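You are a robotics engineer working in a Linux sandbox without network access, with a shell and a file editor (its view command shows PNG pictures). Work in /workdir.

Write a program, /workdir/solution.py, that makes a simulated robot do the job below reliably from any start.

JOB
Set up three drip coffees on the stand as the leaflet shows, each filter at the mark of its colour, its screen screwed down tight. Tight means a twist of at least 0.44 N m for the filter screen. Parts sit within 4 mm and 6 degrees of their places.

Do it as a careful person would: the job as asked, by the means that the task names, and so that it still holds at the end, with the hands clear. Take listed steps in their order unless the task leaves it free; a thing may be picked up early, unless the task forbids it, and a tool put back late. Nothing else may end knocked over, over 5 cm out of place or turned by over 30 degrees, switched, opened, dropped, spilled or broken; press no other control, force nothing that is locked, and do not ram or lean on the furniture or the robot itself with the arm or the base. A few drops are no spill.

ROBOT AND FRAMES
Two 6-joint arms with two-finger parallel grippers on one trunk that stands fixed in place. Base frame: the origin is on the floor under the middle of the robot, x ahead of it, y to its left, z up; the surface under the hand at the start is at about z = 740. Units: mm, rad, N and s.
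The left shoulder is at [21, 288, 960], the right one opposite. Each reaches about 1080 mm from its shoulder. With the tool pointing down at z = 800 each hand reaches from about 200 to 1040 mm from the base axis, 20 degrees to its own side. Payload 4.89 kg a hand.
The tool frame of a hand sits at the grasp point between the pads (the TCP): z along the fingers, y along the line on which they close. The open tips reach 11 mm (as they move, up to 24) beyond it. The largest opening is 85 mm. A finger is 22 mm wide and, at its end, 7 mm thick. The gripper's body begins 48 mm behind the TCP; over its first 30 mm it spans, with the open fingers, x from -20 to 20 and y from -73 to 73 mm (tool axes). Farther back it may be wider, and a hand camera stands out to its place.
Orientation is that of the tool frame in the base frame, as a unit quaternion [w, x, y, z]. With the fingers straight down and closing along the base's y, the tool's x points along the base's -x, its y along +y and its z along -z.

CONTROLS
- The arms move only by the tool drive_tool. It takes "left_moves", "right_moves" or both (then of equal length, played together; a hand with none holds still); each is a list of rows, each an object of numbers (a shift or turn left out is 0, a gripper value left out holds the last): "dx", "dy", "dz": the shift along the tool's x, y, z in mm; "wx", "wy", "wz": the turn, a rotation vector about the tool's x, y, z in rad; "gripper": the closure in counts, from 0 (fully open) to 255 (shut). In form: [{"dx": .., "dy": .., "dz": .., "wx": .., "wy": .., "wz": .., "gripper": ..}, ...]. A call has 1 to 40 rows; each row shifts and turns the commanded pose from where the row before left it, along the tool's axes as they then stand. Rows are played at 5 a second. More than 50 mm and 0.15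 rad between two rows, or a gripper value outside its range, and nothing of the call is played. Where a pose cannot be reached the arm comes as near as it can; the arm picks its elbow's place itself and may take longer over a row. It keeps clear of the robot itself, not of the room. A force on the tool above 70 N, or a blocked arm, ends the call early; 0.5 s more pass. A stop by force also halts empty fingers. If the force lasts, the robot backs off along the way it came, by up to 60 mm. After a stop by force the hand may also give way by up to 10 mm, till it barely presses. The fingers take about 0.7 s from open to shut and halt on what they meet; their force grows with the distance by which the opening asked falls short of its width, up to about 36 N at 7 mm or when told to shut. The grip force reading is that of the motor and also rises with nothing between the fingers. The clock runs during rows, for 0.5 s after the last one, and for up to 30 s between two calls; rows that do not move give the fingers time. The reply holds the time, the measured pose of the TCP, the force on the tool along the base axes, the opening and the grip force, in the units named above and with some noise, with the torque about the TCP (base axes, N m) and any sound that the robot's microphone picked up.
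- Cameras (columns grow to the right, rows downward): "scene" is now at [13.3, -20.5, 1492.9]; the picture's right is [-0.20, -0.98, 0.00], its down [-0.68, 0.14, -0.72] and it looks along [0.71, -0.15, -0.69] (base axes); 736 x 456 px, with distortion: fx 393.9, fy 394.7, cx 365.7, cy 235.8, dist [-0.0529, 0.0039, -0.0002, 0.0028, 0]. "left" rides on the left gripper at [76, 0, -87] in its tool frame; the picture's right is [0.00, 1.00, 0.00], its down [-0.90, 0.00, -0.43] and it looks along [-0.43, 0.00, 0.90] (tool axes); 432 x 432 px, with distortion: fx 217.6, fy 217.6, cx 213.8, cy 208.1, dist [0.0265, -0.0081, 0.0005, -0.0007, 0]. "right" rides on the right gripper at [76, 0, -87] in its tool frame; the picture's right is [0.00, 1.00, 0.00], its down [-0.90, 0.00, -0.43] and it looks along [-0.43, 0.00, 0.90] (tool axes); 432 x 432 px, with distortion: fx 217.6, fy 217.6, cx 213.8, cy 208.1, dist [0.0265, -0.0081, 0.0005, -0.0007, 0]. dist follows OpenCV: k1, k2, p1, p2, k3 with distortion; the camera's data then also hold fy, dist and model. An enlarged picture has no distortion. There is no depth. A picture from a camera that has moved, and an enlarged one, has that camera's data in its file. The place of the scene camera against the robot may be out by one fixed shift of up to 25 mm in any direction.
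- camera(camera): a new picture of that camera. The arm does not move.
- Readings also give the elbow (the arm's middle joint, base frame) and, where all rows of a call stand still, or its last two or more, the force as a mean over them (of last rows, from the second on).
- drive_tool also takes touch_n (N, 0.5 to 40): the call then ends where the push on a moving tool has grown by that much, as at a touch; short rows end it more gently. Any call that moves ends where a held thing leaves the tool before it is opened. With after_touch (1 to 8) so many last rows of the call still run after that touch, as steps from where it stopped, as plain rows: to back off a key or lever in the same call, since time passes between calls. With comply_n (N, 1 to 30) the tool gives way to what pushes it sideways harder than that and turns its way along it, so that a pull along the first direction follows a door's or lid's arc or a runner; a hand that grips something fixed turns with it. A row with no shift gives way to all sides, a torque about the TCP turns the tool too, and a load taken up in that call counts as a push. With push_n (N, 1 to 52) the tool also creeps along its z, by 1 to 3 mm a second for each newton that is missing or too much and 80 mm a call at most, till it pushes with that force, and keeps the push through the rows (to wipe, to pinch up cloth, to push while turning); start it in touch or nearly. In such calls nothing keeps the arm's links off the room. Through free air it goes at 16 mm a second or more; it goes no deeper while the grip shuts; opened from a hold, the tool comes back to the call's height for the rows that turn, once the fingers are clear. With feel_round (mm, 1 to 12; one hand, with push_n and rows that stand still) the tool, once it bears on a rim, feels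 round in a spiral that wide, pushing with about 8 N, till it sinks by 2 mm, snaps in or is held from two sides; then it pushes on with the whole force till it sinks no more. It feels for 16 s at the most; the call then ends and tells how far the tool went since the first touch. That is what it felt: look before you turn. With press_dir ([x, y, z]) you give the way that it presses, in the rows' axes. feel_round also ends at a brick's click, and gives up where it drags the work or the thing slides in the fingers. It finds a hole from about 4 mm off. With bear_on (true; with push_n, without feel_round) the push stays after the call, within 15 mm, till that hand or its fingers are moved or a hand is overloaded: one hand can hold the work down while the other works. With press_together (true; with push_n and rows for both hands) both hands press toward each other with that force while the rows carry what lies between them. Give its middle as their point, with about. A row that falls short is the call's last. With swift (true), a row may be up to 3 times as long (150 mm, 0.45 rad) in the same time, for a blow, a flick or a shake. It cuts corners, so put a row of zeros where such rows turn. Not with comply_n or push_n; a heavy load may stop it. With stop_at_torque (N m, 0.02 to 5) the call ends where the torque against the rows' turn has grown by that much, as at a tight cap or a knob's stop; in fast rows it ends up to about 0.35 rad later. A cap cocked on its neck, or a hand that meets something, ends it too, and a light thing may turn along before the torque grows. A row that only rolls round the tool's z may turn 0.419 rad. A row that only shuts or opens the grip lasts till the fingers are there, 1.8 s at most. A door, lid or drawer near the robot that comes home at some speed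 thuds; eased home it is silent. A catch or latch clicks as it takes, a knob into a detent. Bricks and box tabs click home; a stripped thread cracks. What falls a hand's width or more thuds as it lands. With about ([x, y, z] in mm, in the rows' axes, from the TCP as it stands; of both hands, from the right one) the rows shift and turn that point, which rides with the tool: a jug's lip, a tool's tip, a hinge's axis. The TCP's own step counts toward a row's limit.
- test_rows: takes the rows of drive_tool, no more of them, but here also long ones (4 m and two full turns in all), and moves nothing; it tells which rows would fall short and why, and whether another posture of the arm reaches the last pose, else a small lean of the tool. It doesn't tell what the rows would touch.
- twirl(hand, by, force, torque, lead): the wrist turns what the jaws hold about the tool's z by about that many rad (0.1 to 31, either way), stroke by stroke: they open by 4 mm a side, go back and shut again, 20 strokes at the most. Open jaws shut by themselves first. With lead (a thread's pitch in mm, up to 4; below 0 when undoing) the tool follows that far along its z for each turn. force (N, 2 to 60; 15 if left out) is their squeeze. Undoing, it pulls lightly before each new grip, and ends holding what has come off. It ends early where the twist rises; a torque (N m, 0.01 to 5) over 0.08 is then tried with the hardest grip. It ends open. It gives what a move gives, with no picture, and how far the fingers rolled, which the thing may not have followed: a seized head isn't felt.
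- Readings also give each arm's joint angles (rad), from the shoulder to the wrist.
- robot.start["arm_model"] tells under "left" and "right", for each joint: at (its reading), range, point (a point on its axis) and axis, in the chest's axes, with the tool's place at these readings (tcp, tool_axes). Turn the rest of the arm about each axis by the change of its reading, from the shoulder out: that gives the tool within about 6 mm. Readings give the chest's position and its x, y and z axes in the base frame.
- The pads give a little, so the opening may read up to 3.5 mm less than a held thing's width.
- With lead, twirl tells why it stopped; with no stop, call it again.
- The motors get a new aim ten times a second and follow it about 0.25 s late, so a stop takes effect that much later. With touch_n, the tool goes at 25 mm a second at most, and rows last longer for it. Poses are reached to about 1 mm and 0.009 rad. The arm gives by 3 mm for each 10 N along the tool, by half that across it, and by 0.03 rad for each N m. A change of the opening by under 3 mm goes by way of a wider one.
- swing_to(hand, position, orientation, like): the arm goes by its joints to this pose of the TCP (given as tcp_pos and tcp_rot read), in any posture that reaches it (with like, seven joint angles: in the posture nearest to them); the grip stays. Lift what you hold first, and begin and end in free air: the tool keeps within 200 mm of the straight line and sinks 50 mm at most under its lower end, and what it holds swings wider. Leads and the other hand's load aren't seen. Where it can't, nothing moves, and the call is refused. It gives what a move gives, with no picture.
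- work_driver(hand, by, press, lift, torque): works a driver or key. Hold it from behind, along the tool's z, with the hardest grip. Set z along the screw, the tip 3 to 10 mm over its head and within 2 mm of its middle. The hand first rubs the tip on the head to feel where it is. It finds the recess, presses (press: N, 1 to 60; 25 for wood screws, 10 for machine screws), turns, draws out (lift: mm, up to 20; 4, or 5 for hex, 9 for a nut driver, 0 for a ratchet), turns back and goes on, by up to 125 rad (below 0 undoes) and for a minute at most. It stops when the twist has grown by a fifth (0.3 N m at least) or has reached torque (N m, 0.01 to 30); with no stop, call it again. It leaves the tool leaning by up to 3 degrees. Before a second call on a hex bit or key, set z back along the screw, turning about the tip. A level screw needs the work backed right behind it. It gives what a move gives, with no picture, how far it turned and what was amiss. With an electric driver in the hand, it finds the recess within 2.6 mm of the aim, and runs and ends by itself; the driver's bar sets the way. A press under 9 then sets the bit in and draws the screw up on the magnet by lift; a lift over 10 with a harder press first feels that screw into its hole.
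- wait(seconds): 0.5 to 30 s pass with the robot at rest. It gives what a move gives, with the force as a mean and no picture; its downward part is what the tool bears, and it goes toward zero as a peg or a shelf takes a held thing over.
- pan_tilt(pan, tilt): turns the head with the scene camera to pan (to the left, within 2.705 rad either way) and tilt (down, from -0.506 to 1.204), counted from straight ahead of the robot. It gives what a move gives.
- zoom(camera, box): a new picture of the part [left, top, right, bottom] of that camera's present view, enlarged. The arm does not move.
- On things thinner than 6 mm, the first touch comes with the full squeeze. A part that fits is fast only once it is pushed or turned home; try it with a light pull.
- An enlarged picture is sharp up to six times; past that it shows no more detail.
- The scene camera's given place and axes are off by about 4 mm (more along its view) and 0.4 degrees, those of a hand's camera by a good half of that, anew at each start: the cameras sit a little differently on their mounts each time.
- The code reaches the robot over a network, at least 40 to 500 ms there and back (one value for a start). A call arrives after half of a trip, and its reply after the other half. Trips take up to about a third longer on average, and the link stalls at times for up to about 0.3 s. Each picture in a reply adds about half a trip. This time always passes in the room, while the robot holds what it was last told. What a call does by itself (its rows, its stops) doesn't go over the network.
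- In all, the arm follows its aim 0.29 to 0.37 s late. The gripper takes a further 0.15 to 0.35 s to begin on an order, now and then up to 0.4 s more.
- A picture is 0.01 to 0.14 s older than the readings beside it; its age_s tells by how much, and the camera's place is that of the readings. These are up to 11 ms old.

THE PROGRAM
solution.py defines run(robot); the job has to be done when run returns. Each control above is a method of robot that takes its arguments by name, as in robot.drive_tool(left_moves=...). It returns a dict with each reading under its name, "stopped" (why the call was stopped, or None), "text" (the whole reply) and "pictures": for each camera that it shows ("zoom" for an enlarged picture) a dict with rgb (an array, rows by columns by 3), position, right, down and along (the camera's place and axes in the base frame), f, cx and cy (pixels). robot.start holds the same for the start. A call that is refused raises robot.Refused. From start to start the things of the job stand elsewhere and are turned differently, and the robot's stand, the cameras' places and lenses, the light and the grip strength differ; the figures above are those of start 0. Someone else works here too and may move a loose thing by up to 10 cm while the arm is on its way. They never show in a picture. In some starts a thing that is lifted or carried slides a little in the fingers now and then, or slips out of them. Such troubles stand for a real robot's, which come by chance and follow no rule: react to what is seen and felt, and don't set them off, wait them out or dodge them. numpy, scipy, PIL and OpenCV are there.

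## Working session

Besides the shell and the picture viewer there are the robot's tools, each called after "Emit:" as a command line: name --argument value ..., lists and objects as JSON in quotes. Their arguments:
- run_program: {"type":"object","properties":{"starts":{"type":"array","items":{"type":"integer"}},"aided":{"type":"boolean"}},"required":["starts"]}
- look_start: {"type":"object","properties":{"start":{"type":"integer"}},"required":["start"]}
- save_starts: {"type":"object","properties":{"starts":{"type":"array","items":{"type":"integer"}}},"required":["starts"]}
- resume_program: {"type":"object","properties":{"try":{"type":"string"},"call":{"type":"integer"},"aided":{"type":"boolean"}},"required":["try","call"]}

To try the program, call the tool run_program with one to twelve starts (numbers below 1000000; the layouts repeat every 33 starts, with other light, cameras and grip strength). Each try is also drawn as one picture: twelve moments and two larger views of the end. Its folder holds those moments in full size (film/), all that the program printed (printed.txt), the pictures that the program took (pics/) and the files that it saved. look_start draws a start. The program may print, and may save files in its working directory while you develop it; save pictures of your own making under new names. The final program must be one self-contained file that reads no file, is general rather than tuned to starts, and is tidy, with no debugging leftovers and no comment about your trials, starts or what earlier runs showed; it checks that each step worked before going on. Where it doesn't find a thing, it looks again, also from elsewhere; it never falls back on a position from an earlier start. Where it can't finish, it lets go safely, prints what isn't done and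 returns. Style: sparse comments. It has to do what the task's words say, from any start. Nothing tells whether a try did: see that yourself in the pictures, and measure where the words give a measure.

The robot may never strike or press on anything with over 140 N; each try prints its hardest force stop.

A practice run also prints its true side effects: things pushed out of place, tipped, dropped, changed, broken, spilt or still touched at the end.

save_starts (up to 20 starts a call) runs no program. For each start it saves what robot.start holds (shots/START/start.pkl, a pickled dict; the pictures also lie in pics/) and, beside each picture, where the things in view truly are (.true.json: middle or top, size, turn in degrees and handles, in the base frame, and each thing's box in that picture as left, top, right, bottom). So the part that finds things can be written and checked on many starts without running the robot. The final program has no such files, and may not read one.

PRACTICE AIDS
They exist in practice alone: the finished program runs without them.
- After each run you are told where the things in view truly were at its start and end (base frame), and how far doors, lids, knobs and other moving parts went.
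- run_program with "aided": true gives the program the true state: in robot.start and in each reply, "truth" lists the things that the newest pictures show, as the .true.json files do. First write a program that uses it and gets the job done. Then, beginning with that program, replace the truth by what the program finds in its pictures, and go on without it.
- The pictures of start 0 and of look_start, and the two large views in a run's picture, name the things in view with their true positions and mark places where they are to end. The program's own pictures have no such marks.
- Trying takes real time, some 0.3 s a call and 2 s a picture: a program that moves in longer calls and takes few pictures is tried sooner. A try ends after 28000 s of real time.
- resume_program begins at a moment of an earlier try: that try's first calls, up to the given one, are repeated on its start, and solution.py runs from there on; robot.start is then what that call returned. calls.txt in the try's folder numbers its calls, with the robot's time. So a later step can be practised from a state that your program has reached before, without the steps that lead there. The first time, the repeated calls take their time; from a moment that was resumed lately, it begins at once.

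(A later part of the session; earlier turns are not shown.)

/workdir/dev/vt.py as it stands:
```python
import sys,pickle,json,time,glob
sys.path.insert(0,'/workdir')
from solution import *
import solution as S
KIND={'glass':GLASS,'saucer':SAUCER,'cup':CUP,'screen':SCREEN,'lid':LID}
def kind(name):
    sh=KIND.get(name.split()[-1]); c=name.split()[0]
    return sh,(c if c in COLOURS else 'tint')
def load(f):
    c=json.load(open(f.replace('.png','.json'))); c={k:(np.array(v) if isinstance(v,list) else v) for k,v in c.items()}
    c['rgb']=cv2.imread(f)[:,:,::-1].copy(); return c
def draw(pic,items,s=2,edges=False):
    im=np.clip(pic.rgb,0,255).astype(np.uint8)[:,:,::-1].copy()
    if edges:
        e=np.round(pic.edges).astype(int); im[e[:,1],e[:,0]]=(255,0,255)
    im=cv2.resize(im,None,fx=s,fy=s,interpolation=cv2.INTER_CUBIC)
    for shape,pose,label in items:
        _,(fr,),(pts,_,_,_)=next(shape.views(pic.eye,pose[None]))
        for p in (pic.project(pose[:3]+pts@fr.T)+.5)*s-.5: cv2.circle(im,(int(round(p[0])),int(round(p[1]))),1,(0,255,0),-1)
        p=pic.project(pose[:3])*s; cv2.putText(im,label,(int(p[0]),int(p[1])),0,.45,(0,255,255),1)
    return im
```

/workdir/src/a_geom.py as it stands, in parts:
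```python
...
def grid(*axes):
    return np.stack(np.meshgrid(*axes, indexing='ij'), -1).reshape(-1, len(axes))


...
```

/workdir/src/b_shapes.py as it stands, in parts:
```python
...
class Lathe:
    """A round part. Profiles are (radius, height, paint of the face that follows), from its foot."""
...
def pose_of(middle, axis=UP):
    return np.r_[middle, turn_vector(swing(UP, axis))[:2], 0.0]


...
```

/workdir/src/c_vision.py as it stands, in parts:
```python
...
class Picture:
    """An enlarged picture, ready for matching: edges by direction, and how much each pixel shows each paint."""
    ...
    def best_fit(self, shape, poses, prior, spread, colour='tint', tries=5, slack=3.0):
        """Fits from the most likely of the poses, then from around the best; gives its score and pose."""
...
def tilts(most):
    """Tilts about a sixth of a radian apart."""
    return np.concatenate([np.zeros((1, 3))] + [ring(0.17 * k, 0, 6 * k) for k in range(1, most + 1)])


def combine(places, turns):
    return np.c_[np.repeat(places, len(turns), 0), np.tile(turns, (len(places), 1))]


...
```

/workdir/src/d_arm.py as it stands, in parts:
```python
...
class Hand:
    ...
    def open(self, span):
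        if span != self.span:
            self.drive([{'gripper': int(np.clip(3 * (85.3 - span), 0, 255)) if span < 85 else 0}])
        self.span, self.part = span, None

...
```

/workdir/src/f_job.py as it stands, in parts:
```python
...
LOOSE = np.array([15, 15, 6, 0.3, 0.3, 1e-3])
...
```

```bash
cd /workdir && cut -c1-170 runs/017_start3/printed.txt | head -330
```

```text
    5/  28 #7 stand [822.11 -68.73 752.     0.     0.     4.71] ['red', 'gold', 'blue'] table [590.64 -71.27   0.  ] leaflet [ 1.01771e+03 -9.12800e+01 -1.00000e-01] boar
  mount [-0.33 -1.93 -0.58] [-0.02  0.18  0.06] stand [824.84 -69.67] 270.21 4 truth d=[-0.2  0.3  0. ] tilt 0
  mount [-0.35 -0.06 -2.68] [-0.28  0.05 -0.05] stand [824.64 -69.51] 270.08 4 truth d=[-0.4  0.5  0. ] tilt 0
   71/  85 #26 stand [824.74 -69.59 752.     0.     0.     4.71] ['red', 'gold', 'blue'] table [593.27 -72.13   0.  ] leaflet [ 1.02034e+03 -9.21400e+01 -1.00000e-01] boa
   71/  86 #26 PICK glass [862. 273. 781.] left head 315 lean 20
  #32 measure glass 0.74 [857.7 272.5 782.5] moved [0.  0.  0.5] tilt 0.7 truth d=[-0.3  0.5 -1.5] tilt 0
    feel left False short [ 0.9 -1.6  0.3] F [-0.1, 0.5, -0.1]
   96/ 111 #36 PLACE glass [ 833.  -163.6  788. ] 2 head 300
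  stand [825.1  -69.39 752.     0.     0.     4.72] truth d=[0.1 0.6 0. ] tilt 0
  #40 measure glass 0.70 [ 833.4 -159.8  815.4] moved [0.7 0.1 0.4] tilt 0.3 truth d=[ 0.4  0.2 -1.6] tilt 0
    held [-7.5 -0.6 27.4] [ 19.5   0.2 -53.9] open 53.6
    aim [0.02 0.21]
    feel left True short [ 1.1 -0.9  3.9] F [1.1, 0.1, 0.5]
  #46 measure glass 0.69 [ 834.1 -163.8  786.9] moved [-0.4  0.5 -0.1] tilt 1.1 truth d=[ 0.1  1.2 -1.1] tilt 0
  110/ 131 #46 PICK glass [1004.  228.  782.] left head 315 lean 10
  #50 measure glass 0.74 [1020.7  222.2  774.7] moved [-0.3 -0.2  0. ] tilt 0.1 truth d=[ 0.7  0.2 -1.3] tilt 0
  115/ 138 #50 PICK glass [1021.  222.  775.] left head 315 lean 30
  #53 measure glass 0.77 [1020.5  221.9  774.7] moved [-0.4 -0.1  1.3] tilt 0.5 truth d=[ 0.5 -0.1 -1.3] tilt 0
    feel left False short [ 2.  -2.  -1.3] F [-0.5, 0.3, -0.5]
  126/ 149 #57 PLACE glass [833.1 -69.4 788. ] 1 head 300
  stand [825.05 -69.65 752.     0.     0.     4.72] truth d=[0.1 0.4 0. ] tilt 0
  #61 measure glass 0.70 [830.4 -67.3 812.7] moved [-0.3  1.9 -2.3] tilt 0.3 truth d=[-0.6  1.7 -3.3] tilt 1
    held [-13.7  -0.7  27.6] [ 28.6  -0.1 -49.6] open 55.3
    aim [ 0.15 -0.24]
    feel left False short [-0.7  0.5  0.8] F [0.3, 0.0, 0.7]
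  #67 measure glass 0.74 [834.3 -70.1 817.8] moved [ 0.3 -1.4  3.2] tilt 0.3 truth d=[ 0.3 -0.1 -0.2] tilt 1
    held [-10.9  -0.2  25.5] [ 28.7  -0.4 -49.6] open 55.3
    aim [0.82 0.62]
    feel left True short [ 0.5 -0.1  3.6] F [-0.1, 0.4, 0.3]
  #77 measure glass 0.70 [833.4 -70.3 786.7] moved [ 0.6  0.1 -1.1] tilt 0.4 truth d=[ 0.4 -0.3 -1.3] tilt 0
  152/ 182 #77 PICK glass [936. -12. 780.] right head 60 lean 20
  #83 measure glass 0.74 [939.7 -11.7 774.7] moved [ 0.3 -0.5 -0.6] tilt 0.9 truth d=[-0.3  0.3 -1.3] tilt 0
    feel right False short [ 1.1 -2.3  0.1] F [0.2, -0.3, 0.5]
  174/ 206 #87 PLACE glass [832.6  24.4 788. ] 0 head 60
  stand [825.05 -69.57 752.     0.     0.     4.71] truth d=[0.  0.4 0. ] tilt 0
  #91 measure glass 0.81 [834.1  28.7 815. ] moved [-0.1  0.6 -0.4] tilt 1.2 truth d=[ 0.1 -0.3 -2. ] tilt 1
    held [-5.4 -0.4 29.8] [ 18.8   0.4 -54.1] open 54.8
    aim [-0.03  0.72]
    feel right True short [0.  0.3 4.2] F [0.0, -0.4, 0.3]
  #101 measure glass 0.79 [832.7  23.9 786.8] moved [ 0.  -0.4  0.4] tilt 1.3 truth d=[-0.3 -0.1 -1.2] tilt 0
  192/ 235 #101 PICK blue saucer [936. 433. 754.] left head 60 lean 30
  #107 measure blue saucer 0.79 [939.8 435.8 750.1] moved [-0.8 -2.5 -3. ] tilt 9.8 truth d=[-0.2 -0.2 -1.9] tilt 6
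    aim [0.22 0.26]
    feel left False short [-0.9  0.1  0.1] F [0.7, 0.8, 1.2]
  217/ 271 #115 PLACE blue saucer [ 833.9 -164.   826.5] 2 head 15
  #117 measure glass 0.74 [ 834.1 -164.3  786.9] moved [ 0.2 -0.3 -1.1] tilt 0.3 truth d=[ 0.1  0.7 -1.1] tilt 0
  #119 measure blue saucer 0.71 [ 834.2 -163.3  843.6] moved [ 0.1 -0.2 -4.8] tilt 8.1 truth d=[-0.8 -0.3 -6.4] tilt 16
    held [-6.3  0.2 15.9] [ 33.1   6.  -46.4] open 80.2
    aim [-0.18 -0.28]
    feel left True short [-0.3 -0.8  3.5] F [-0.2, -0.2, 0.3]
  #127 measure blue saucer 0.90 [ 833.4 -164.2  827. ] moved [-0.6  0.7  0.4] tilt 0.5 truth d=[ 0.4 -0.2  0. ] tilt 0
  235/ 309 #127 PICK gold saucer [729. 354. 754.] left head 315 lean 10
  #131 measure gold saucer 0.67 [727.3 353.3 757.6] moved [-0.1 -0.3  0.8] tilt 0.4 truth d=[0.3 0.3 0.6] tilt 0
    aim [0.79 0.59]
    feel left False short [ 0.1 -0.6  1.1] F [0.3, -0.4, -1.1]
  260/ 342 #140 PLACE gold saucer [833.4 -70.2 826.5] 1 head 300
  #142 measure glass 0.77 [833.8 -69.7 787. ] moved [ 0.4  0.5 -1. ] tilt 0.2 truth d=[ 0.8  0.3 -1. ] tilt 0
  #144 measure gold saucer 0.80 [834.3 -70.4 847.7] moved [ 1.  -0.1  0.2] tilt 0.4 truth d=[ 0.3 -0.4  0.7] tilt 0
    held [-1.6 -0.8 11.9] [ 10.1   0.  -56.4] open 79.0
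    aim [-0.26 -0.58]
    feel left True short [ 0.1 -0.3  3.9] F [0.1, -0.2, 0.9]
  #154 measure gold saucer 0.92 [833.7 -69.2 826.9] moved [-0.5  0.3  0. ] tilt 0.4 truth d=[ 0.7 -0.2 -0.1] tilt 0
  278/ 379 #154 PICK red saucer [742. 137. 755.] left head 300 lean 0
  #157 measure red saucer 0.83 [739.5 136.3 757.9] moved [-0.2  0.1  1.8] tilt 0.2 truth d=[0.5 0.3 0.9] tilt 0
    aim [0.12 0.  ]
    feel left False short [-0.3 -1.2  0.5] F [0.8, 0.3, -0.5]
  291/ 399 #162 PLACE red saucer [832.7  23.9 826.5] 0 head 300
  #164 measure glass 0.84 [832.9  24.9 787.2] moved [ 0.1  1.  -0.8] tilt 1.1 truth d=[-0.1  0.9 -0.8] tilt 0
  #166 measure red saucer 0.81 [834.6  25.5 848. ] moved [0.5 0.  0.2] tilt 0.9 truth d=[0.6 0.5 0. ] tilt 1
    held [-0.5 -0.5  9.5] [ -0.4  -0.9 -57.3] open 80.2
    aim [ 0.06 -0.33]
    feel left True short [-0.5  0.5  4.7] F [-0.5, 0.1, 0.8]
  #172 measure red saucer 0.88 [831.7  25.6 826.7] moved [-0.8  0.  -0.4] tilt 0.2 truth d=[ 0.7  0.6 -0.3] tilt 0
  302/ 423 #172 PICK red cup [ 649. -317.  768.] right head 45 lean 0
  #177 measure red cup 0.91 [ 649.5 -318.3  763.7] moved [-0.3 -0.4 -0.2] tilt 0.9 truth d=[-0.5 -0.3 -1.3] tilt 0
    feel right False short [0.5 0.5 1.1] F [-1.3, 0.0, 0.1]
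  324/ 452 #181 PLACE red cup [831.7  25.6 852. ] 0 head 75
  #183 measure red saucer 0.85 [831.3  25.6 826.7] moved [-0.3  0.   0.2] tilt 0.4 truth d=[ 0.3  0.6 -0.3] tilt 0
  #185 measure red cup 0.73 [831.1  25.2 872.3] moved [-0.5 -0.8  0.3] tilt 0.3 truth d=[-0.9 -0.8 -0.7] tilt 1
    held [-2.1 -0.3 21.1] [  0.1   0.4 -57.3] open 54.1
    aim [ 0.42 -0.34]
    feel right True short [ 1.  -1.   3.2] F [0.1, -0.5, 0.9]
  #195 measure red cup 0.89 [832.5  26.1 851.4] moved [ 0.5  1.1 -0.2] tilt 0.6 truth d=[-0.5  0.1 -0.6] tilt 0
  342/ 492 #195 PICK gold cup [ 689. -115.  768.] right head 75 lean 0
  #199 measure gold cup 0.78 [ 691.9 -116.2  763.9] moved [ 0.1 -0.4 -0.5] tilt 1.1 truth d=[-0.1 -0.2 -1.1] tilt 0
    feel right False short [-0.6 -2.1  1.9] F [0.3, 0.4, 0.7]
  354/ 512 #203 PLACE gold cup [833.7 -69.2 852. ] 1 head 75
  #205 measure gold saucer 0.84 [833.2 -68.9 827. ] moved [-0.5  0.2  0.5] tilt 0.0 truth d=[ 0.2  0.1 -0. ] tilt 0
  #207 measure gold cup 0.69 [832.7 -65.6 874.8] moved [-0.1  0.1  0.4] tilt 0.6 truth d=[-0.3 -0.6 -1.2] tilt 1
    held [ 2.1 -0.1 20.8] [ -0.1   0.4 -57.3] open 53.7
    aim [-0.21 -0.06]
    feel right True short [0.8 0.  5.4] F [-0.5, -0.5, 1.0]
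  #216 measure gold cup 0.86 [834.3 -68.7 851.4] moved [-0.1  0.1  0. ] tilt 0.7 truth d=[ 0.3 -0.7 -0.6] tilt 0
  369/ 546 #216 PICK blue cup [ 967. -380.  769.] right head 30 lean 10
  #220 measure blue cup 0.84 [ 969.5 -380.1  764.1] moved [1.8 1.5 1.2] tilt 1.2 truth d=[-0.5 -0.1 -0.9] tilt 0
    feel right False short [-0.5 -0.4  0.6] F [-0.9, -0.7, -0.5]
  382/ 565 #224 PLACE blue cup [ 833.4 -164.2  852. ] 2 head 45
  #226 measure blue saucer 0.79 [ 833.7 -163.9  826.8] moved [0.3 0.2 0.3] tilt 0.9 truth d=[ 0.7  0.1 -0.2] tilt 0
  #228 measure blue cup 0.76 [ 834.  -161.4  876. ] moved [-0.2  0.1  0.5] tilt 0.3 truth d=[-1.  -0.4 -1. ] tilt 1
    held [-1.6 -0.2 21.7] [  9.6  -0.1 -56.5] open 53.5
    aim [-0.14  0.18]
    feel right True short [ 0.2 -0.1  4.7] F [0.0, 0.4, 0.2]
  #237 measure blue cup 0.83 [ 834.4 -164.   851.7] moved [0.4 0.3 0.1] tilt 0.4 truth d=[-0.6  0.  -0.3] tilt 0
  398/ 599 #237 PICK screen [ 744. -495.  766.] right head 30 lean 10
  #241 measure screen 0.88 [ 741.3 -492.5  771.6] moved [0.2 0.  1.8] tilt 0.3 truth d=[0.3 0.5 2.6] tilt 0
    feel right False short [1.2 0.4 0.9] F [0.5, 1.0, -0.1]
  410/ 616 #245 PLACE screen [832.5  26.1 871. ] 0 head 60
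  #247 measure red cup 0.97 [832.6  26.7 852.1] moved [0.1 0.6 0.1] tilt 0.3 truth d=[-0.4  0.7  0.1] tilt 0
  #249 measure screen 0.75 [832.1  25.3 912. ] moved [ 0.1  0.3 -1. ] tilt 0.8 truth d=[0.1 0.3 1. ] tilt 1
    held [-5.5 -0.1 37.6] [  9.8   0.7 -56.4] open 15.8
    aim [ 0.2  -0.57]
    feel right True short [ 0.1 -0.6  6.7] F [1.1, -0.3, -0.1]
  #259 measure screen 0.77 [831.9  26.2 872.6] moved [-0.6 -0.4  0. ] tilt 0.6 truth d=[-0.1  0.2  1.6] tilt 0
  429/ 652 #259 TIGHTEN 0
  screwing 15.3 left holder z [ 0.93 -0.25 -0.26] [323.  -7.] 223
    aim [ 0.12 -0.16]
    feel right False short [0.5 0.3 0.3] F [-0.9, 0.3, 0.3]
    aim [ 0.   -0.35]
    tw False 0.04 -0.02 [-1.1, -0.7, 3.1] [832.9, 27.4, 898.7] 16.3
    aim [-0.11 -0.12]
    tw False 0.08 -0.03 [-0.1, 0.3, 3.7] [833.2, 27.2, 899.4] 16.1
    aim [ 0.1  -0.03]
    tw False 0.07 -0.03 [-0.1, 1.2, 5.4] [832.8, 27.0, 896.9] 15.8
    aim [0.11 0.26]
    #294 STOP stopped in row 12 (left hand): the torque grew by the amount asked; the commanded pose is now the measured one
    tw True -0.07 0.08 [0.1, -0.1, 0.6] [833.1, 27.3, 897.8] 16.0
    aim [ 0.41 -0.32]
    feel left True short [0.7 0.7 4.2] F [0.1, -0.9, 0.4]
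    tw False 0.03 0.0 [-6.7, 2.3, 34.4] [833.4, 27.4, 871.3] 15.7
    tw False 0.3 -0.26 [-6.2, 2.0, 35.4] [833.6, 27.2, 871.3] 15.7
    tw False 0.39 -0.36 [-5.2, 1.2, 38.5] [833.5, 27.1, 871.2] 15.7
    tw False 0.46 -0.49 [-4.8, 0.6, 38.4] [833.4, 27.3, 871.1] 15.7
    tw False 0.49 -0.51 [-3.5, 0.1, 37.7] [833.4, 27.0, 871.1] 15.7
    tw False 0.52 -0.53 [-5.7, 1.4, 37.9] [833.4, 26.9, 871.1] 15.7
    tw False 0.49 -0.47 [-4.3, 1.0, 38.3] [833.4, 27.0, 871.1] 15.7
    tw False 0.45 -0.49 [-4.5, 0.9, 38.8] [833.3, 26.7, 871.0] 15.7
    tw False 0.36 -0.41 [-5.4, 0.8, 37.9] [833.4, 26.6, 871.1] 15.7
    tw False 0.4 -0.42 [-4.4, -0.2, 37.9] [833.5, 26.5, 871.1] 15.4
    tw False 0.46 -0.47 [-4.5, 0.6, 38.4] [833.6, 26.5, 871.0] 15.4
    tw False 0.55 -0.54 [-4.7, 0.0, 38.0] [833.7, 26.5, 871.0] 15.5
    tw False 0.6 -0.57 [-3.9, 0.2, 37.3] [833.7, 26.4, 871.0] 15.5
  553/1009 #322 PICK screen [ 812. -265.  766.] right head 300 lean 0
  #328 measure screen 0.88 [ 809.3 -264.1  771.3] moved [ 0.  -0.4  1.4] tilt 0.3 truth d=[ 0.3 -0.1  2.3] tilt 0
    feel right False short [ 0.5 -0.2  0. ] F [-0.3, -0.2, 0.2]
  572/1027 #332 PLACE screen [834.3 -68.7 871. ] 1 head 315
  #334 measure gold cup 0.60 [834.3 -68.2 852. ] moved [0.1 0.5 0. ] tilt 0.9 truth d=[ 0.3 -0.2  0. ] tilt 0
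  #336 measure screen 0.79 [832.8 -67.5 913.3] moved [-0.2 -0.2 -0.8] tilt 0.5 truth d=[-0.2 -0.5  1.3] tilt 0
    held [-0.8  0.2 33.9] [ -0.6   0.5 -57.3] open 15.3
    aim [ 0.57 -0.28]
    feel right True short [-0.6  0.4  6.9] F [0.3, 0.5, 1.1]
  #346 measure screen 0.62 [832.2 -66.2 869.5] moved [-1.   1.2 -3.2] tilt 0.9 truth d=[-0.8  1.8 -1.5] tilt 0
  590/1050 #346 TIGHTEN 1
  screwing 14.5 right holder z [ 0.97  0.   -0.26] [   4. -326.] -166
    aim [-0.08 -0.15]
    feel left False short [-0.4  0.6 -0.6] F [0.0, -0.3, 0.1]
    aim [ 0.18 -0.2 ]
    tw False 0.04 -0.05 [-0.8, 0.0, 5.0] [834.5, -67.4, 901.0] 15.9
    aim [-0.2   0.03]
    tw False 0.05 -0.06 [0.1, -0.6, 5.6] [834.4, -67.6, 899.4] 16.1
    aim [0.25 0.11]
    tw False 0.05 -0.05 [0.4, -3.8, 4.7] [833.9, -67.3, 897.3] 15.5
    aim [-0.31 -0.05]
    #377 STOP stopped in row 12 (right hand): the torque grew by the amount asked; the commanded pose is now the measured one
    tw True -0.03 0.11 [-0.8, 0.9, 0.1] [834.2, -67.4, 897.6] 15.4
    aim [0.02 0.12]
    feel right True short [0.9 0.  4.1] F [0.9, 0.9, 0.4]
    tw False -0.03 0.01 [-4.1, 0.3, 34.2] [835.3, -67.1, 871.4] 15.6
    tw False 0.27 -0.18 [-4.5, 0.3, 36.9] [835.4, -67.1, 871.3] 15.6
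    tw False 0.33 -0.3 [-5.2, 0.3, 38.6] [835.4, -67.2, 871.2] 15.6
    tw False 0.37 -0.34 [-5.9, -1.5, 38.0] [835.7, -67.0, 871.3] 15.6
    tw False 0.44 -0.37 [-5.7, -1.1, 38.1] [835.7, -67.1, 871.3] 15.6
    tw False 0.37 -0.39 [-5.0, -1.0, 38.7] [835.9, -67.3, 871.2] 15.6
    tw False 0.36 -0.48 [-3.9, -1.4, 38.3] [836.2, -67.0, 871.2] 15.6
    tw False 0.41 -0.44 [-2.5, -1.1, 37.7] [836.0, -67.2, 871.1] 15.1
    tw False 0.46 -0.46 [-2.4, -1.6, 38.1] [836.1, -67.4, 871.1] 15.1
    tw False 0.54 -0.48 [-2.1, -1.5, 39.0] [836.3, -67.5, 871.1] 15.1
    tw False 0.55 -0.53 [-2.2, -1.3, 38.2] [836.2, -67.6, 871.1] 15.1
    tw False 0.55 -0.53 [-1.9, -2.8, 37.5] [836.4, -67.8, 871.2] 15.5
    tw False 0.6 -0.59 [-3.1, -2.4, 37.0] [836.5, -68.0, 871.2] 15.5
    tw False 0.55 -0.57 [-2.2, -2.2, 37.0] [836.5, -68.0, 871.2] 15.5
    tw False 0.49 -0.54 [-2.1, -2.3, 38.4] [836.7, -68.3, 871.2] 16.2
    tw False 0.47 -0.54 [-1.6, -4.5, 37.7] [837.3, -68.5, 871.2] 16.2
    tw False 0.43 -0.51 [0.7, -3.8, 39.3] [837.3, -68.7, 871.1] 16.2
    tw False 0.42 -0.44 [0.1, -4.5, 37.0] [837.2, -69.0, 871.2] 16.2
    tw False 0.39 -0.43 [-0.1, -6.4, 37.9] [837.3, -69.2, 871.0] 15.6
    tw False 0.45 -0.41 [-3.0, -7.1, 39.2] [837.5, -69.6, 871.0] 15.6
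    tw False 0.49 -0.51 [-0.1, -6.9, 36.8] [837.1, -69.9, 871.1] 15.6
    feel right False short [0.8 0.7 2.5] F [4.1, 3.8, 16.3]
    tw False -0.03 0.07 [-3.5, 2.0, 48.9] [835.9, -66.8, 871.1] 15.5
    tw False 0.35 -0.3 [-4.8, 1.4, 49.6] [836.3, -66.9, 870.9] 15.5
    tw False 0.52 -0.43 [-4.4, 1.1, 49.9] [836.6, -67.0, 870.9] 15.5
    tw False 0.48 -0.51 [-3.6, 1.0, 49.8] [836.6, -67.0, 870.9] 15.5
  716/1313 #417 PICK screen [ 891. -442.  767.] right head 45 lean 0
  #421 measure screen 0.87 [ 892.2 -441.5  770.6] moved [0.4 0.5 2.7] tilt 0.4 truth d=[0.2 0.5 1.6] tilt 0
    feel right False short [-0.1 -0.6  0.6] F [-0.5, -0.3, -0.3]
  730/1330 #425 PLACE screen [ 834.4 -164.   871. ] 2 head 60
  #427 measure blue cup 0.56 [ 834.3 -164.4  851.7] moved [-0.2 -0.4 -0.3] tilt 0.8 truth d=[-0.7 -0.4 -0.3] tilt 0
  #429 measure screen 0.80 [ 834.4 -163.   912.4] moved [0.1 0.4 0.5] tilt 0.9 truth d=[0.4 1.  1.4] tilt 1
    held [ 1.7 -0.2 34.8] [  0.    0.9 -57.3] open 15.7
    aim [-0.48 -0.28]
    feel right True short [1.  0.1 5.8] F [0.5, 0.7, 1.4]
  #439 measure screen 0.69 [ 834.8 -165.1  871.3] moved [-1.  -1.  -1.1] tilt 0.9 truth d=[-0.2 -0.1  0.3] tilt 0
  748/1359 #439 TIGHTEN 2
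  screwing 14.5 right holder z [ 0.97  0.   -0.26] [  -2. -332.] -122
    aim [-0.06 -0.17]
    feel left False short [0.8 1.  0. ] F [0.4, 0.2, 0.0]
    aim [ 0.46 -0.08]
    tw False 0.03 -0.02 [0.3, -2.4, 4.6] [833.8, -164.5, 901.1] 15.9
    aim [0.18 0.35]
    tw False 0.05 -0.04 [-1.1, -2.4, 4.3] [835.0, -164.2, 899.3] 16.0
    aim [ 0.24 -0.05]
    tw False 0.05 -0.02 [-0.3, -1.6, 6.3] [834.3, -163.9, 897.9] 15.9
    aim [-0.22 -0.07]
    #474 STOP stopped in row 12 (right hand): the torque grew by the amount asked; the commanded pose is now the measured one
    tw True -0.04 0.15 [0.6, -0.6, 0.2] [834.9, -163.5, 896.6] 15.8
    aim [ 0.24 -0.18]
    feel right True short [1.2 0.2 4.2] F [0.2, 0.1, 0.0]
    tw False -0.06 -0.01 [-7.6, -2.3, 36.8] [835.4, -163.1, 871.3] 15.2
    tw False 0.3 -0.21 [-4.8, -3.8, 37.5] [835.5, -163.1, 871.2] 15.2
    tw False 0.36 -0.39 [-4.0, -3.3, 38.0] [835.5, -163.2, 871.2] 15.2
    tw False 0.5 -0.41 [-4.9, -2.9, 37.5] [835.6, -163.2, 871.1] 15.2
    tw False 0.57 -0.48 [-5.7, -3.3, 38.2] [835.7, -163.2, 871.1] 15.2
    tw False 0.56 -0.58 [-5.2, -2.8, 37.9] [835.8, -163.2, 871.1] 15.2
    tw False 0.49 -0.53 [-4.8, -3.0, 37.4] [835.9, -163.2, 871.1] 15.2
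    tw False 0.54 -0.59 [-4.4, -3.7, 37.9] [835.7, -163.1, 871.0] 15.8
    tw False 0.62 -0.61 [-5.0, -3.4, 37.5] [835.8, -163.1, 871.0] 15.8
  863/1710 #495 PICK red lid [ 706. -410.  764.] right head 30 lean 10
  #499 measure red lid 0.85 [ 707.1 -410.5  766.6] moved [-0.2 -0.2  1.1] tilt 0.7 truth d=[0.1 0.5 0.6] tilt 0
    feel right False short [ 0.2 -0.5  0.8] F [0.9, -0.3, -0.1]
  878/1730 #503 PLACE red lid [832.6  26.7 889. ] 0 head 60
    #504 ['heard: thud']
    #504 STOP stopped in row 10 (right hand): the held thing left the tool; the commanded pose is now the measured one
Trouble: the right hand was stopped on its way
  887/1756 #511 stand [825.05 -69.57 752.     0.     0.     4.71] ['red', 'gold', 'blue'] table [609.01 -72.56   0.  ] leaflet [ 1.01979e+03 -9.23800e+01 -1.00000e-01] bo
  887/1756 #511 PICK red lid [ 728. -351.  763.] right head 30 lean 10
  #514 measure red lid 0.84 [ 724.  -349.5  766. ] moved [-0.2 -0.2  0.1] tilt 0.5 truth d=[-0.   0.5 -0. ] tilt 0
    feel right False short [-0.7  0.5 -0.1] F [-0.4, 0.2, 0.2]
  908/1778 #518 PLACE red lid [832.6  26.7 889. ] 0 head 60
  #520 measure red cup 0.60 [832.9  27.4 852.1] moved [0.3 0.7 0.1] tilt 0.1 truth d=[-0.1  0.4  0.1] tilt 0
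  #522 measure red lid 0.56 [832.5  26.5 921.1] moved [0.1 0.5 0.6] tilt 2.5 truth d=[-0.5  0.5  0.1] tilt 0
    held [-2.7 -0.2 31.4] [  7.6  -0.8 -56.8] open 17.6
    aim [-0.22 -0.12]
    feel right True short [-0.7  0.2  6.8] F [0.7, 0.2, 1.4]
  #531 measure red lid 0.80 [832.2  27.9 889.4] moved [-0.3  0.   0. ] tilt 0.6 truth d=[ 0.2 -0.1  0.4] tilt 0
  925/1810 #531 PICK gold lid [ 686. -590.  762.] right head 270 lean 0
  #535 measure gold lid 0.78 [ 688.8 -590.4  757.4] moved [-0.1  1.2 -2.7] tilt 1.2 truth d=[-0.2  0.6 -0.6] tilt 0
    feel right False short [ 0.1 -0.6  0.5] F [-0.1, -0.4, -0.4]
  941/1829 #539 PLACE gold lid [834.3 -68.2 889. ] 1 head 315
    #540 ['heard: thud']
    #540 STOP stopped in row 14 (right hand): the held thing left the tool; the commanded pose is now the measured one
Trouble: the right hand was stopped on its way
  950/1854 #547 stand [825.05 -69.57 752.     0.     0.     4.71] ['red', 'gold', 'blue'] table [609.  -72.4   0. ] leaflet [ 1.01982e+03 -9.23200e+01 -1.00000e-01] board
  950/1854 #547 PICK gold lid [ 749. -404.  763.] right head 45 lean 0
  #550 measure gold lid 0.82 [ 744.2 -401.6  765.4] moved [0.3 0.  0.8] tilt 0.8 truth d=[ 0.2  0.4 -0.6] tilt 0
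    feel right False short [-0.2  0.6 -0.5] F [-0.2, 0.2, 0.7]
  969/1868 #554 PLACE gold lid [834.3 -68.2 889. ] 1 head 75
  #556 measure gold cup 0.65 [834.3 -67.2 851.4] moved [-0.1  1.  -0.6] tilt 0.8 truth d=[ 0.3 -0.2 -0.6] tilt 0
  #558 measure gold lid 0.59 [832.8 -68.2 920.8] moved [-0.3  0.8  1.2] tilt 1.5 truth d=[-0.2  0.8  0.8] tilt 1
    held [ 0.2 -0.5 29.5] [ -1.2  -0.1 -57.3] open 18.0
    aim [ 0.76 -0.82]
    feel right True short [-0.4 -1.3 10.2] F [-0.3, -0.5, 0.3]
  #567 measure gold lid 0.60 [833.6 -65.9 919.9] moved [ 0.  -0.3  0.6] tilt 1.9 truth d=[-0.4  0.1  0.9] tilt 4
    held [-0.1 -0.5 28.9] [  0.2  -0.2 -57.3] open 18.0
    aim [ 0.2  -0.15]
    feel right True short [0.6 1.1 5.4] F [0.3, 0.7, 0.0]
  #573 measure gold lid 0.76 [835.  -66.9 888.6] moved [ 0.2 -1.  -1.7] tilt 0.2 truth d=[-0.   0.1 -0.4] tilt 0
  993/1899 #573 PICK blue lid [683.  19. 763.] right head 75 lean 0
  #577 measure blue lid 0.83 [686.8  18.9 758. ] moved [ 0.  -0.4 -0.6] tilt 0.6 truth d=[-0.2 -0.1  0. ] tilt 0
    feel right False short [-0.1  0.  -0.3] F [-0.5, -0.8, -0.1]
 1005/1912 #581 PLACE blue lid [ 834.3 -164.4  889. ] 2 head 60
  #583 measure blue cup 0.73 [ 835.  -164.2  851.7] moved [ 0.7  0.2 -0.3] tilt 0.6 truth d=[-0.  -0.2 -0.3] tilt 0
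  #585 measure blue lid 0.59 [ 834.6 -164.1  920.9] moved [-0.7  0.1  0. ] tilt 1.0 truth d=[-0.4 -0.1 -0.1] tilt 1
    held [-0.3 -0.6 29.9] [ -0.9  -0.4 -57.3] open 17.8
    aim [-0.13 -0.04]
    feel right True short [-0.2  1.3  5. ] F [0.3, 0.1, 0.2]
  #590 measure blue lid 0.83 [ 834.9 -163.3  888.9] moved [ 0.  -0.4 -0.4] tilt 0.8 truth d=[-0.1 -0.3 -0.1] tilt 0
```

View /workdir/runs/017_start3/film.png

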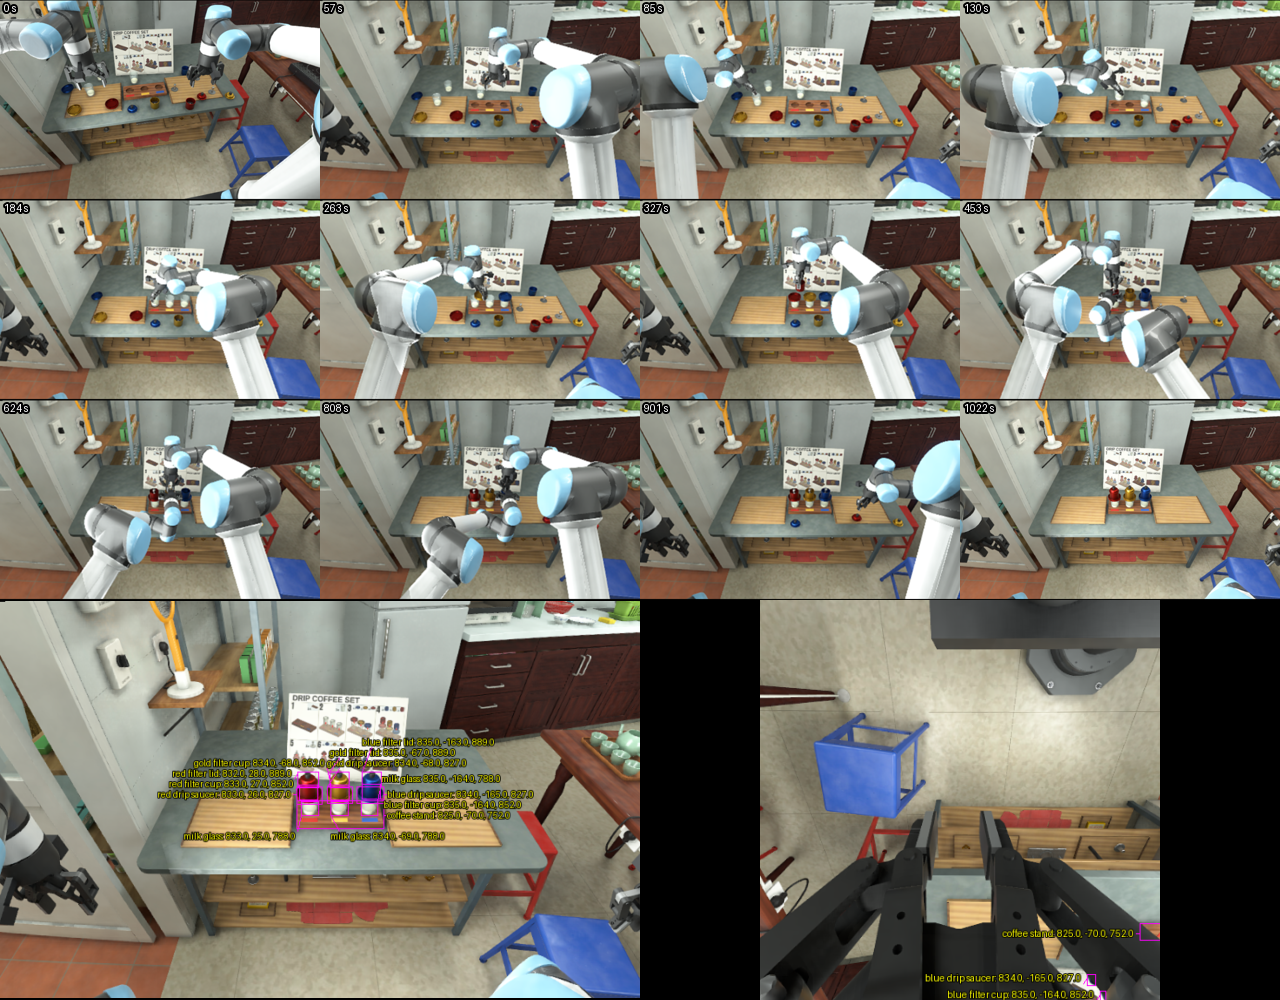

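```bash
cd /workdir && sed -n '498,506p;535,542p' runs/017_start3/calls.txt | cut -c1-600; ls runs/017_start3/pics | wc -l; ls runs/017_start3/pics | tail -20; python - <<'E'
import pickle,numpy as np
T=[];F=[]
for s in range(20):
    d=pickle.load(open(f'/workdir/shots/{s}/start.pkl','rb'))
    T+= [d['left_wrist_torque'],d['right_wrist_torque']]; F+=[d['left_ft_force'],d['right_ft_force']]
print(np.mean(T,0),np.std(T,0),np.std(F,0))
E
```

```text
498 871.4 s zoom
499 871.9 s zoom
500 873.6 s drive_tool
501 875.5 s drive_tool
502 877.0 s drive_tool
503 878.5 s drive_tool
504 881.1 s drive_tool
505 882.6 s drive_tool
506 887.2 s drive_tool
535 934.3 s zoom
536 936.2 s drive_tool
537 938.2 s drive_tool
538 939.5 s drive_tool
539 941.0 s drive_tool
540 944.4 s drive_tool
541 945.9 s drive_tool
542 950.0 s drive_tool
212
602_zoom.json
602_zoom.png
608_zoom.json
608_zoom.png
610_zoom.json
610_zoom.png
619_zoom.json
619_zoom.png
625_zoom.json
625_zoom.png
628_zoom.json
628_zoom.png
629_zoom.json
629_zoom.png
636_zoom.json
636_zoom.png
638_zoom.json
638_zoom.png
643_zoom.json
643_zoom.png
[-0.0005   0.00025 -0.00025] [0.01948718 0.01968343 0.01650568] [0.4979395  0.57748918 0.46408512]
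```

```bash
cd /workdir && ls runs/017_start3/pics/*.png | sed 's/.*\///' | tr '\n' ' '; cat runs/017_start3/pics/638_zoom.json | head -c 900; cat mont.py; ls runs/017_start3
```

```text
000_left.png 000_right.png 000_scene.png 005_zoom.png 006_zoom.png 007_zoom.png 008_zoom.png 011_zoom.png 013_zoom.png 016_zoom.png 020_zoom.png 026_zoom.png 028_zoom.png 031_zoom.png 034_zoom.png 041_zoom.png 042_zoom.png 050_zoom.png 052_zoom.png 059_zoom.png 063_zoom.png 064_zoom.png 066_zoom.png 067_zoom.png 075_zoom.png 077_zoom.png 084_zoom.png 095_zoom.png 102_zoom.png 103_zoom.png 110_zoom.png 112_zoom.png 123_zoom.png 129_zoom.png 130_zoom.png 142_zoom.png 144_zoom.png 153_zoom.png 156_zoom.png 157_zoom.png 170_zoom.png 172_zoom.png 183_zoom.png 185_zoom.png 186_zoom.png 194_zoom.png 196_zoom.png 202_zoom.png 207_zoom.png 208_zoom.png 215_zoom.png 217_zoom.png 227_zoom.png 231_zoom.png 232_zoom.png 238_zoom.png 240_zoom.png 250_zoom.png 253_zoom.png 254_zoom.png 261_zoom.png 263_zoom.png 272_zoom.png 275_zoom.png 276_zoom.png 283_zoom.png 285_zoom.png 296_zoom.png 369_zoom.png 370_zoom.png 376_zoom.png 378_zoom.png 389_zoom.png 466_zoom.png 467_zoom.png 474_zoom.png 476_zoom.png 486_zoom.png 548_zoom.png 549_zoom.png 558_zoom.png 559_zoom.png 560_zoom.png 561_zoom.png 564_zoom.png 565_zoom.png 571_zoom.png 573_zoom.png 582_zoom.png 585_zoom.png 586_zoom.png 596_zoom.png 597_zoom.png 598_zoom.png 599_zoom.png 601_zoom.png 602_zoom.png 608_zoom.png 610_zoom.png 619_zoom.png 625_zoom.png 628_zoom.png 629_zoom.png 636_zoom.png 638_zoom.png 643_zoom.png {"position": [873.3, -97.7, 1038.3], "right": [0.8632, -0.5048, 0.0023], "down": [-0.4558, -0.7773, 0.4337], "along": [-0.2172, -0.3754, -0.9011], "f": 637.3, "cx": 218.0, "cy": 132.0, "age_s": 0.03}import sys,glob
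from PIL import Image, ImageDraw
def mont(files,out,cols=3,scale=1.0):
    ims=[Image.open(f).convert('RGB') for f in files]
    w=int(max(i.width for i in ims)*scale);h=int(max(i.height for i in ims)*scale)
    rows=(len(ims)+cols-1)//cols
    M=Image.new('RGB',(w*cols,h*rows))
    for k,i in enumerate(ims):
        i=i.resize((int(i.width*scale),int(i.height*scale)),Image.LANCZOS)
        ImageDraw.Draw(i).text((3,3),files[k].split('/')[-1],fill=(255,255,0))
        M.paste(i,((k%cols)*w,(k//cols)*h))
    M.save(out)
if __name__=='__main__':
    mont(sys.argv[4:],sys.argv[1],int(sys.argv[2]),float(sys.argv[3]))
calls.txt
film
film.png
pics
printed.txt
room.pkl
solution.py
```

```bash
cd /workdir/runs/017_start3/pics && python ../../../mont.py /tmp/m.png 4 0.75 276_zoom.png 283_zoom.png 285_zoom.png 296_zoom.png 549_zoom.png 571_zoom.png 573_zoom.png 582_zoom.png 130_zoom.png 144_zoom.png 042_zoom.png 208_zoom.png
```

```text
(no output)
```

View /tmp/m.png

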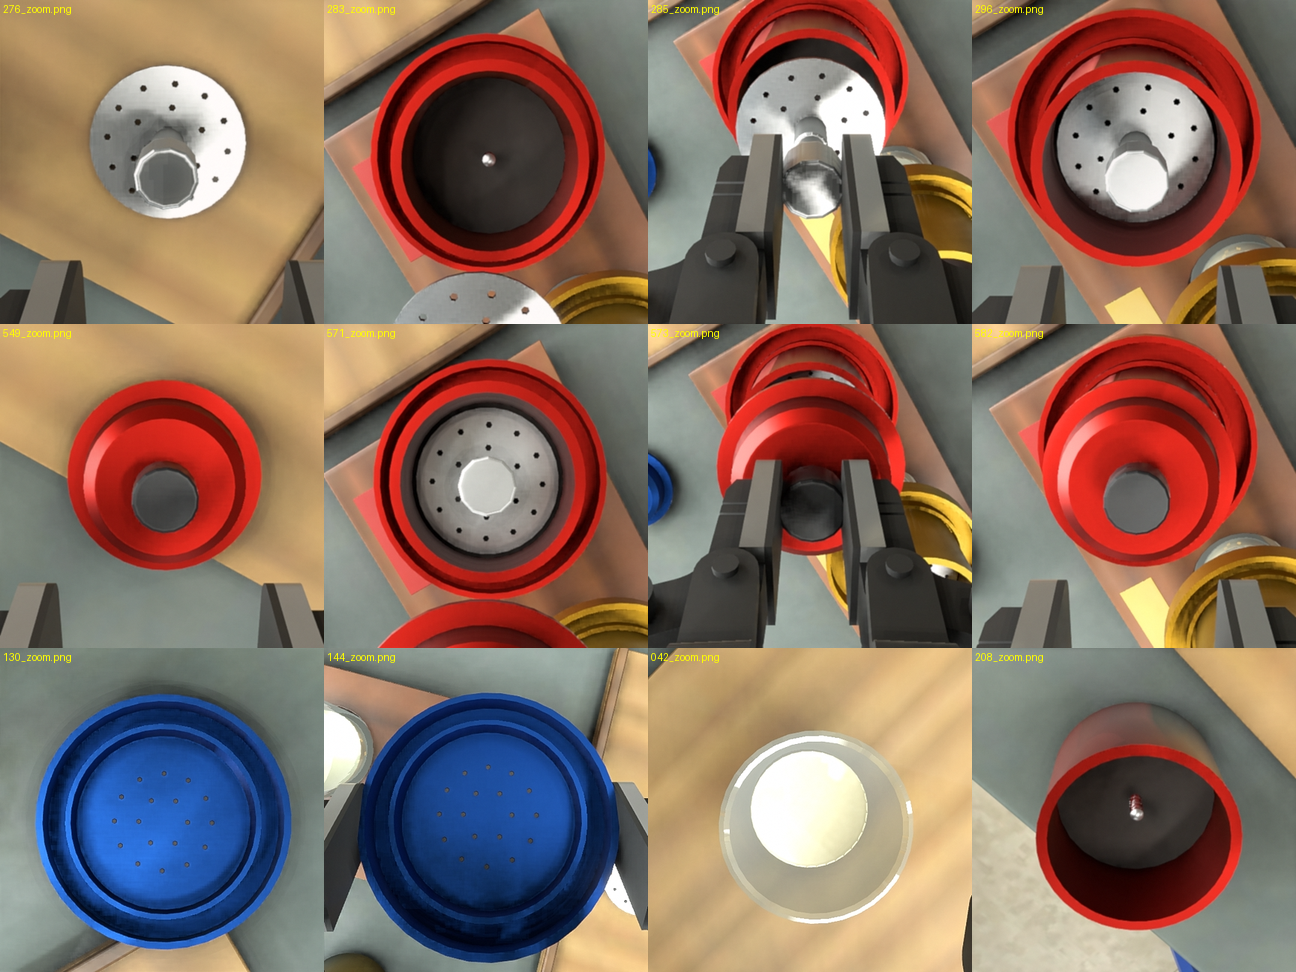

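```bash
cd /workdir && cat > dev/t2.py <<'E'
import sys; sys.path.insert(0,'/workdir/dev')
from vt import *
r=pickle.load(open('runs/017_start3/room.pkl','rb')); M=r['mounts']
def ev(shape,colour,items):
    out=[]
    for n,side,t in items:
        p=Picture(load(f'runs/017_start3/pics/{n:03d}_zoom.png'),M[side]); t=pose_of(np.array(t,float))
        near=np.arange(-3,4,3)
        sc,po=p.best_fit(shape,combine(t[:3]+grid(near,near,near),tilts(0)),t,LOOSE,colour,tries=4)
        out.append((round(sc,2),np.round(po[:3]-t[:3],1).tolist()))
    return out
def scr(R,k,neck,top=42,th=2):
    return Lathe('screen',[(r,z,'steel') for r,z in ((0,0),(R,0),(R,th),(5,th),(5,15),(3.8,15),(3.8,neck),(k,neck),(k,top),(0,top))],[(23,0,3),(8,3,42)])
it=[(276,'right',(741,-493,769)),(370,'right',(809,-264,769)),(467,'right',(892,-442,769)),(296,'right',(832,26,871)),(389,'right',(833,-68,871)),(486,'right',(835,-165,871))]
for a in [(23,8,30),(23.25,8,30),(23.5,8,30),(23.25,8.2,30),(23.25,7.8,30),(23.25,8,30,42,1.5),(23,8,30,42,3)]:
    print(a,ev(scr(*a),'tint',it))
E
python dev/t2.py
```

```text
(23, 8, 30) [(np.float64(0.89), [0.3, 0.5, 2.7]), (np.float64(0.88), [0.3, -0.1, 2.3]), (np.float64(0.86), [0.2, 0.5, 1.6]), (np.float64(0.77), [-0.1, 0.1, 1.8]), (np.float64(0.63), [-1.7, 2.9, -4.8]), (np.float64(0.7), [-0.3, -0.4, -0.5])]
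(23.25, 8, 30) [(np.float64(0.9), [0.0, 0.3, 0.4]), (np.float64(0.9), [-0.1, 0.5, 0.4]), (np.float64(0.88), [-0.2, 0.1, 0.1]), (np.float64(0.78), [-0.4, -0.2, -0.7]), (np.float64(0.62), [-1.5, 2.6, -4.0]), (np.float64(0.73), [-0.6, -0.9, -2.0])]
(23.5, 8, 30) [(np.float64(0.91), [-0.5, 0.1, -1.9]), (np.float64(0.91), [-0.5, 1.1, -1.6]), (np.float64(0.87), [-0.8, -0.6, -2.1]), (np.float64(0.8), [-0.6, -0.7, -2.8]), (np.float64(0.64), [-2.4, 3.6, -7.0]), (np.float64(0.69), [-0.7, -1.1, -2.8])]
(23.25, 8.2, 30) [(np.float64(0.88), [-0.2, 0.2, 0.3]), (np.float64(0.88), [-0.3, 0.7, -0.1]), (np.float64(0.84), [-0.3, 0.0, -0.1]), (np.float64(0.77), [-0.5, -0.5, -0.1]), (np.float64(0.63), [-2.4, 3.6, -7.3]), (np.float64(0.71), [-1.0, -1.6, -3.8])]
(23.25, 7.8, 30) [(np.float64(0.92), [-0.1, 0.4, 0.5]), (np.float64(0.91), [0.0, 0.3, 0.8]), (np.float64(0.87), [-0.1, 0.1, 0.5]), (np.float64(0.8), [-0.3, -0.1, -0.3]), (np.float64(0.6), [-0.4, 1.5, -0.8]), (np.float64(0.71), [-0.2, -0.0, -0.0])]
(23.25, 8, 30, 42, 1.5) [(np.float64(0.91), [-0.1, 0.3, 0.5]), (np.float64(0.92), [-0.2, 0.5, 0.5]), (np.float64(0.88), [-0.2, 0.0, 0.3]), (np.float64(0.78), [-0.4, -0.2, -0.4]), (np.float64(0.62), [-1.1, 2.1, -2.6]), (np.float64(0.72), [-0.3, -0.2, -0.5])]
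(23, 8, 30, 42, 3) [(np.float64(0.9), [0.0, 0.4, 1.0]), (np.float64(0.89), [0.1, 0.1, 0.8]), (np.float64(0.87), [0.2, 0.4, 0.7]), (np.float64(0.76), [-0.2, 0.1, 0.1]), (np.float64(0.63), [-1.8, 2.8, -5.1]), (np.float64(0.69), [-0.5, -0.6, -1.8])]
```

```bash
cd /workdir && ls -l --time-style=full-iso runs/015_start*/survey.pkl runs/015_start*/solution.py runs/015_start*/film.png runs/017_start3/room.pkl runs/017_start3/solution.py runs/017_start3/film.png runs/017_start3/pics/005_zoom.png| awk '{print $7,$9}'; nproc; ps aux | head -20
```

```text
00:00:00.000000000 runs/015_start0/film.png
20:11:29.011936100 runs/015_start0/solution.py
20:11:43.971353442 runs/015_start0/survey.pkl
00:00:00.000000000 runs/015_start1/film.png
20:11:29.067787684 runs/015_start1/solution.py
20:11:44.055353445 runs/015_start1/survey.pkl
00:00:00.000000000 runs/015_start2/film.png
20:11:29.184285287 runs/015_start2/solution.py
20:11:43.755353434 runs/015_start2/survey.pkl
00:00:00.000000000 runs/015_start3/film.png
20:11:29.143611492 runs/015_start3/solution.py
20:11:41.999353374 runs/015_start3/survey.pkl
00:00:00.000000000 runs/017_start3/film.png
00:00:00.000000000 runs/017_start3/pics/005_zoom.png
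20:45:04.249764332 runs/017_start3/room.pkl
20:43:36.375503134 runs/017_start3/solution.py
2
USER       PID %CPU %MEM    VSZ   RSS TTY      STAT START   TIME COMMAND
root         1  0.3  0.3  67160 13036 ?        S<Ll 18:40   0:35 /process_api --firecracker-init --addr 0.0.0.0:2024 --max-ws-buffer-size 32768 --block-local-connections --log-vsock-port 5002 --control-vsock-port 5001 --listen-vsock-port 2024 --tcp-readiness-only --auth-required
root         2  0.0  0.0      0     0 ?        S    18:40   0:00 [kthreadd]
root         3  0.0  0.0      0     0 ?        S    18:40   0:00 [pool_workqueue_release]
root         4  0.0  0.0      0     0 ?        I<   18:40   0:00 [kworker/R-rcu_gp]
root         5  0.0  0.0      0     0 ?        I<   18:40   0:00 [kworker/R-sync_wq]
root         6  0.0  0.0      0     0 ?        I<   18:40   0:00 [kworker/R-kvfree_rcu_reclaim]
root         7  0.0  0.0      0     0 ?        I<   18:40   0:00 [kworker/R-slub_flushwq]
root         8  0.0  0.0      0     0 ?        I<   18:40   0:00 [kworker/R-netns]
root        10  0.0  0.0      0     0 ?        I<   18:40   0:00 [kworker/0:0H-events_highpri]
root        13  0.0  0.0      0     0 ?        I<   18:40   0:00 [kworker/R-mm_percpu_wq]
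root        14  0.0  0.0      0     0 ?        S    18:40   0:00 [ksoftirqd/0]
root        15  0.0  0.0      0     0 ?        I    18:40   0:00 [rcu_preempt]
root        16  0.0  0.0      0     0 ?        S    18:40   0:00 [rcu_exp_par_gp_kthread_worker/0]
root        17  0.0  0.0      0     0 ?        S    18:40   0:00 [rcu_exp_gp_kthread_worker]
root        18  0.0  0.0      0     0 ?        S    18:40   0:00 [migration/0]
root        19  0.0  0.0      0     0 ?        I<   18:40   0:00 [kworker/R-vmap_drain]
root        20  0.0  0.0      0     0 ?        I<   18:40   0:00 [kworker/R-vmap_drain_helpers]
root        21  0.0  0.0      0     0 ?        S    18:40   0:00 [cpuhp/0]
root        22  0.0  0.0      0     0 ?        S    18:40   0:00 [cpuhp/1]
```

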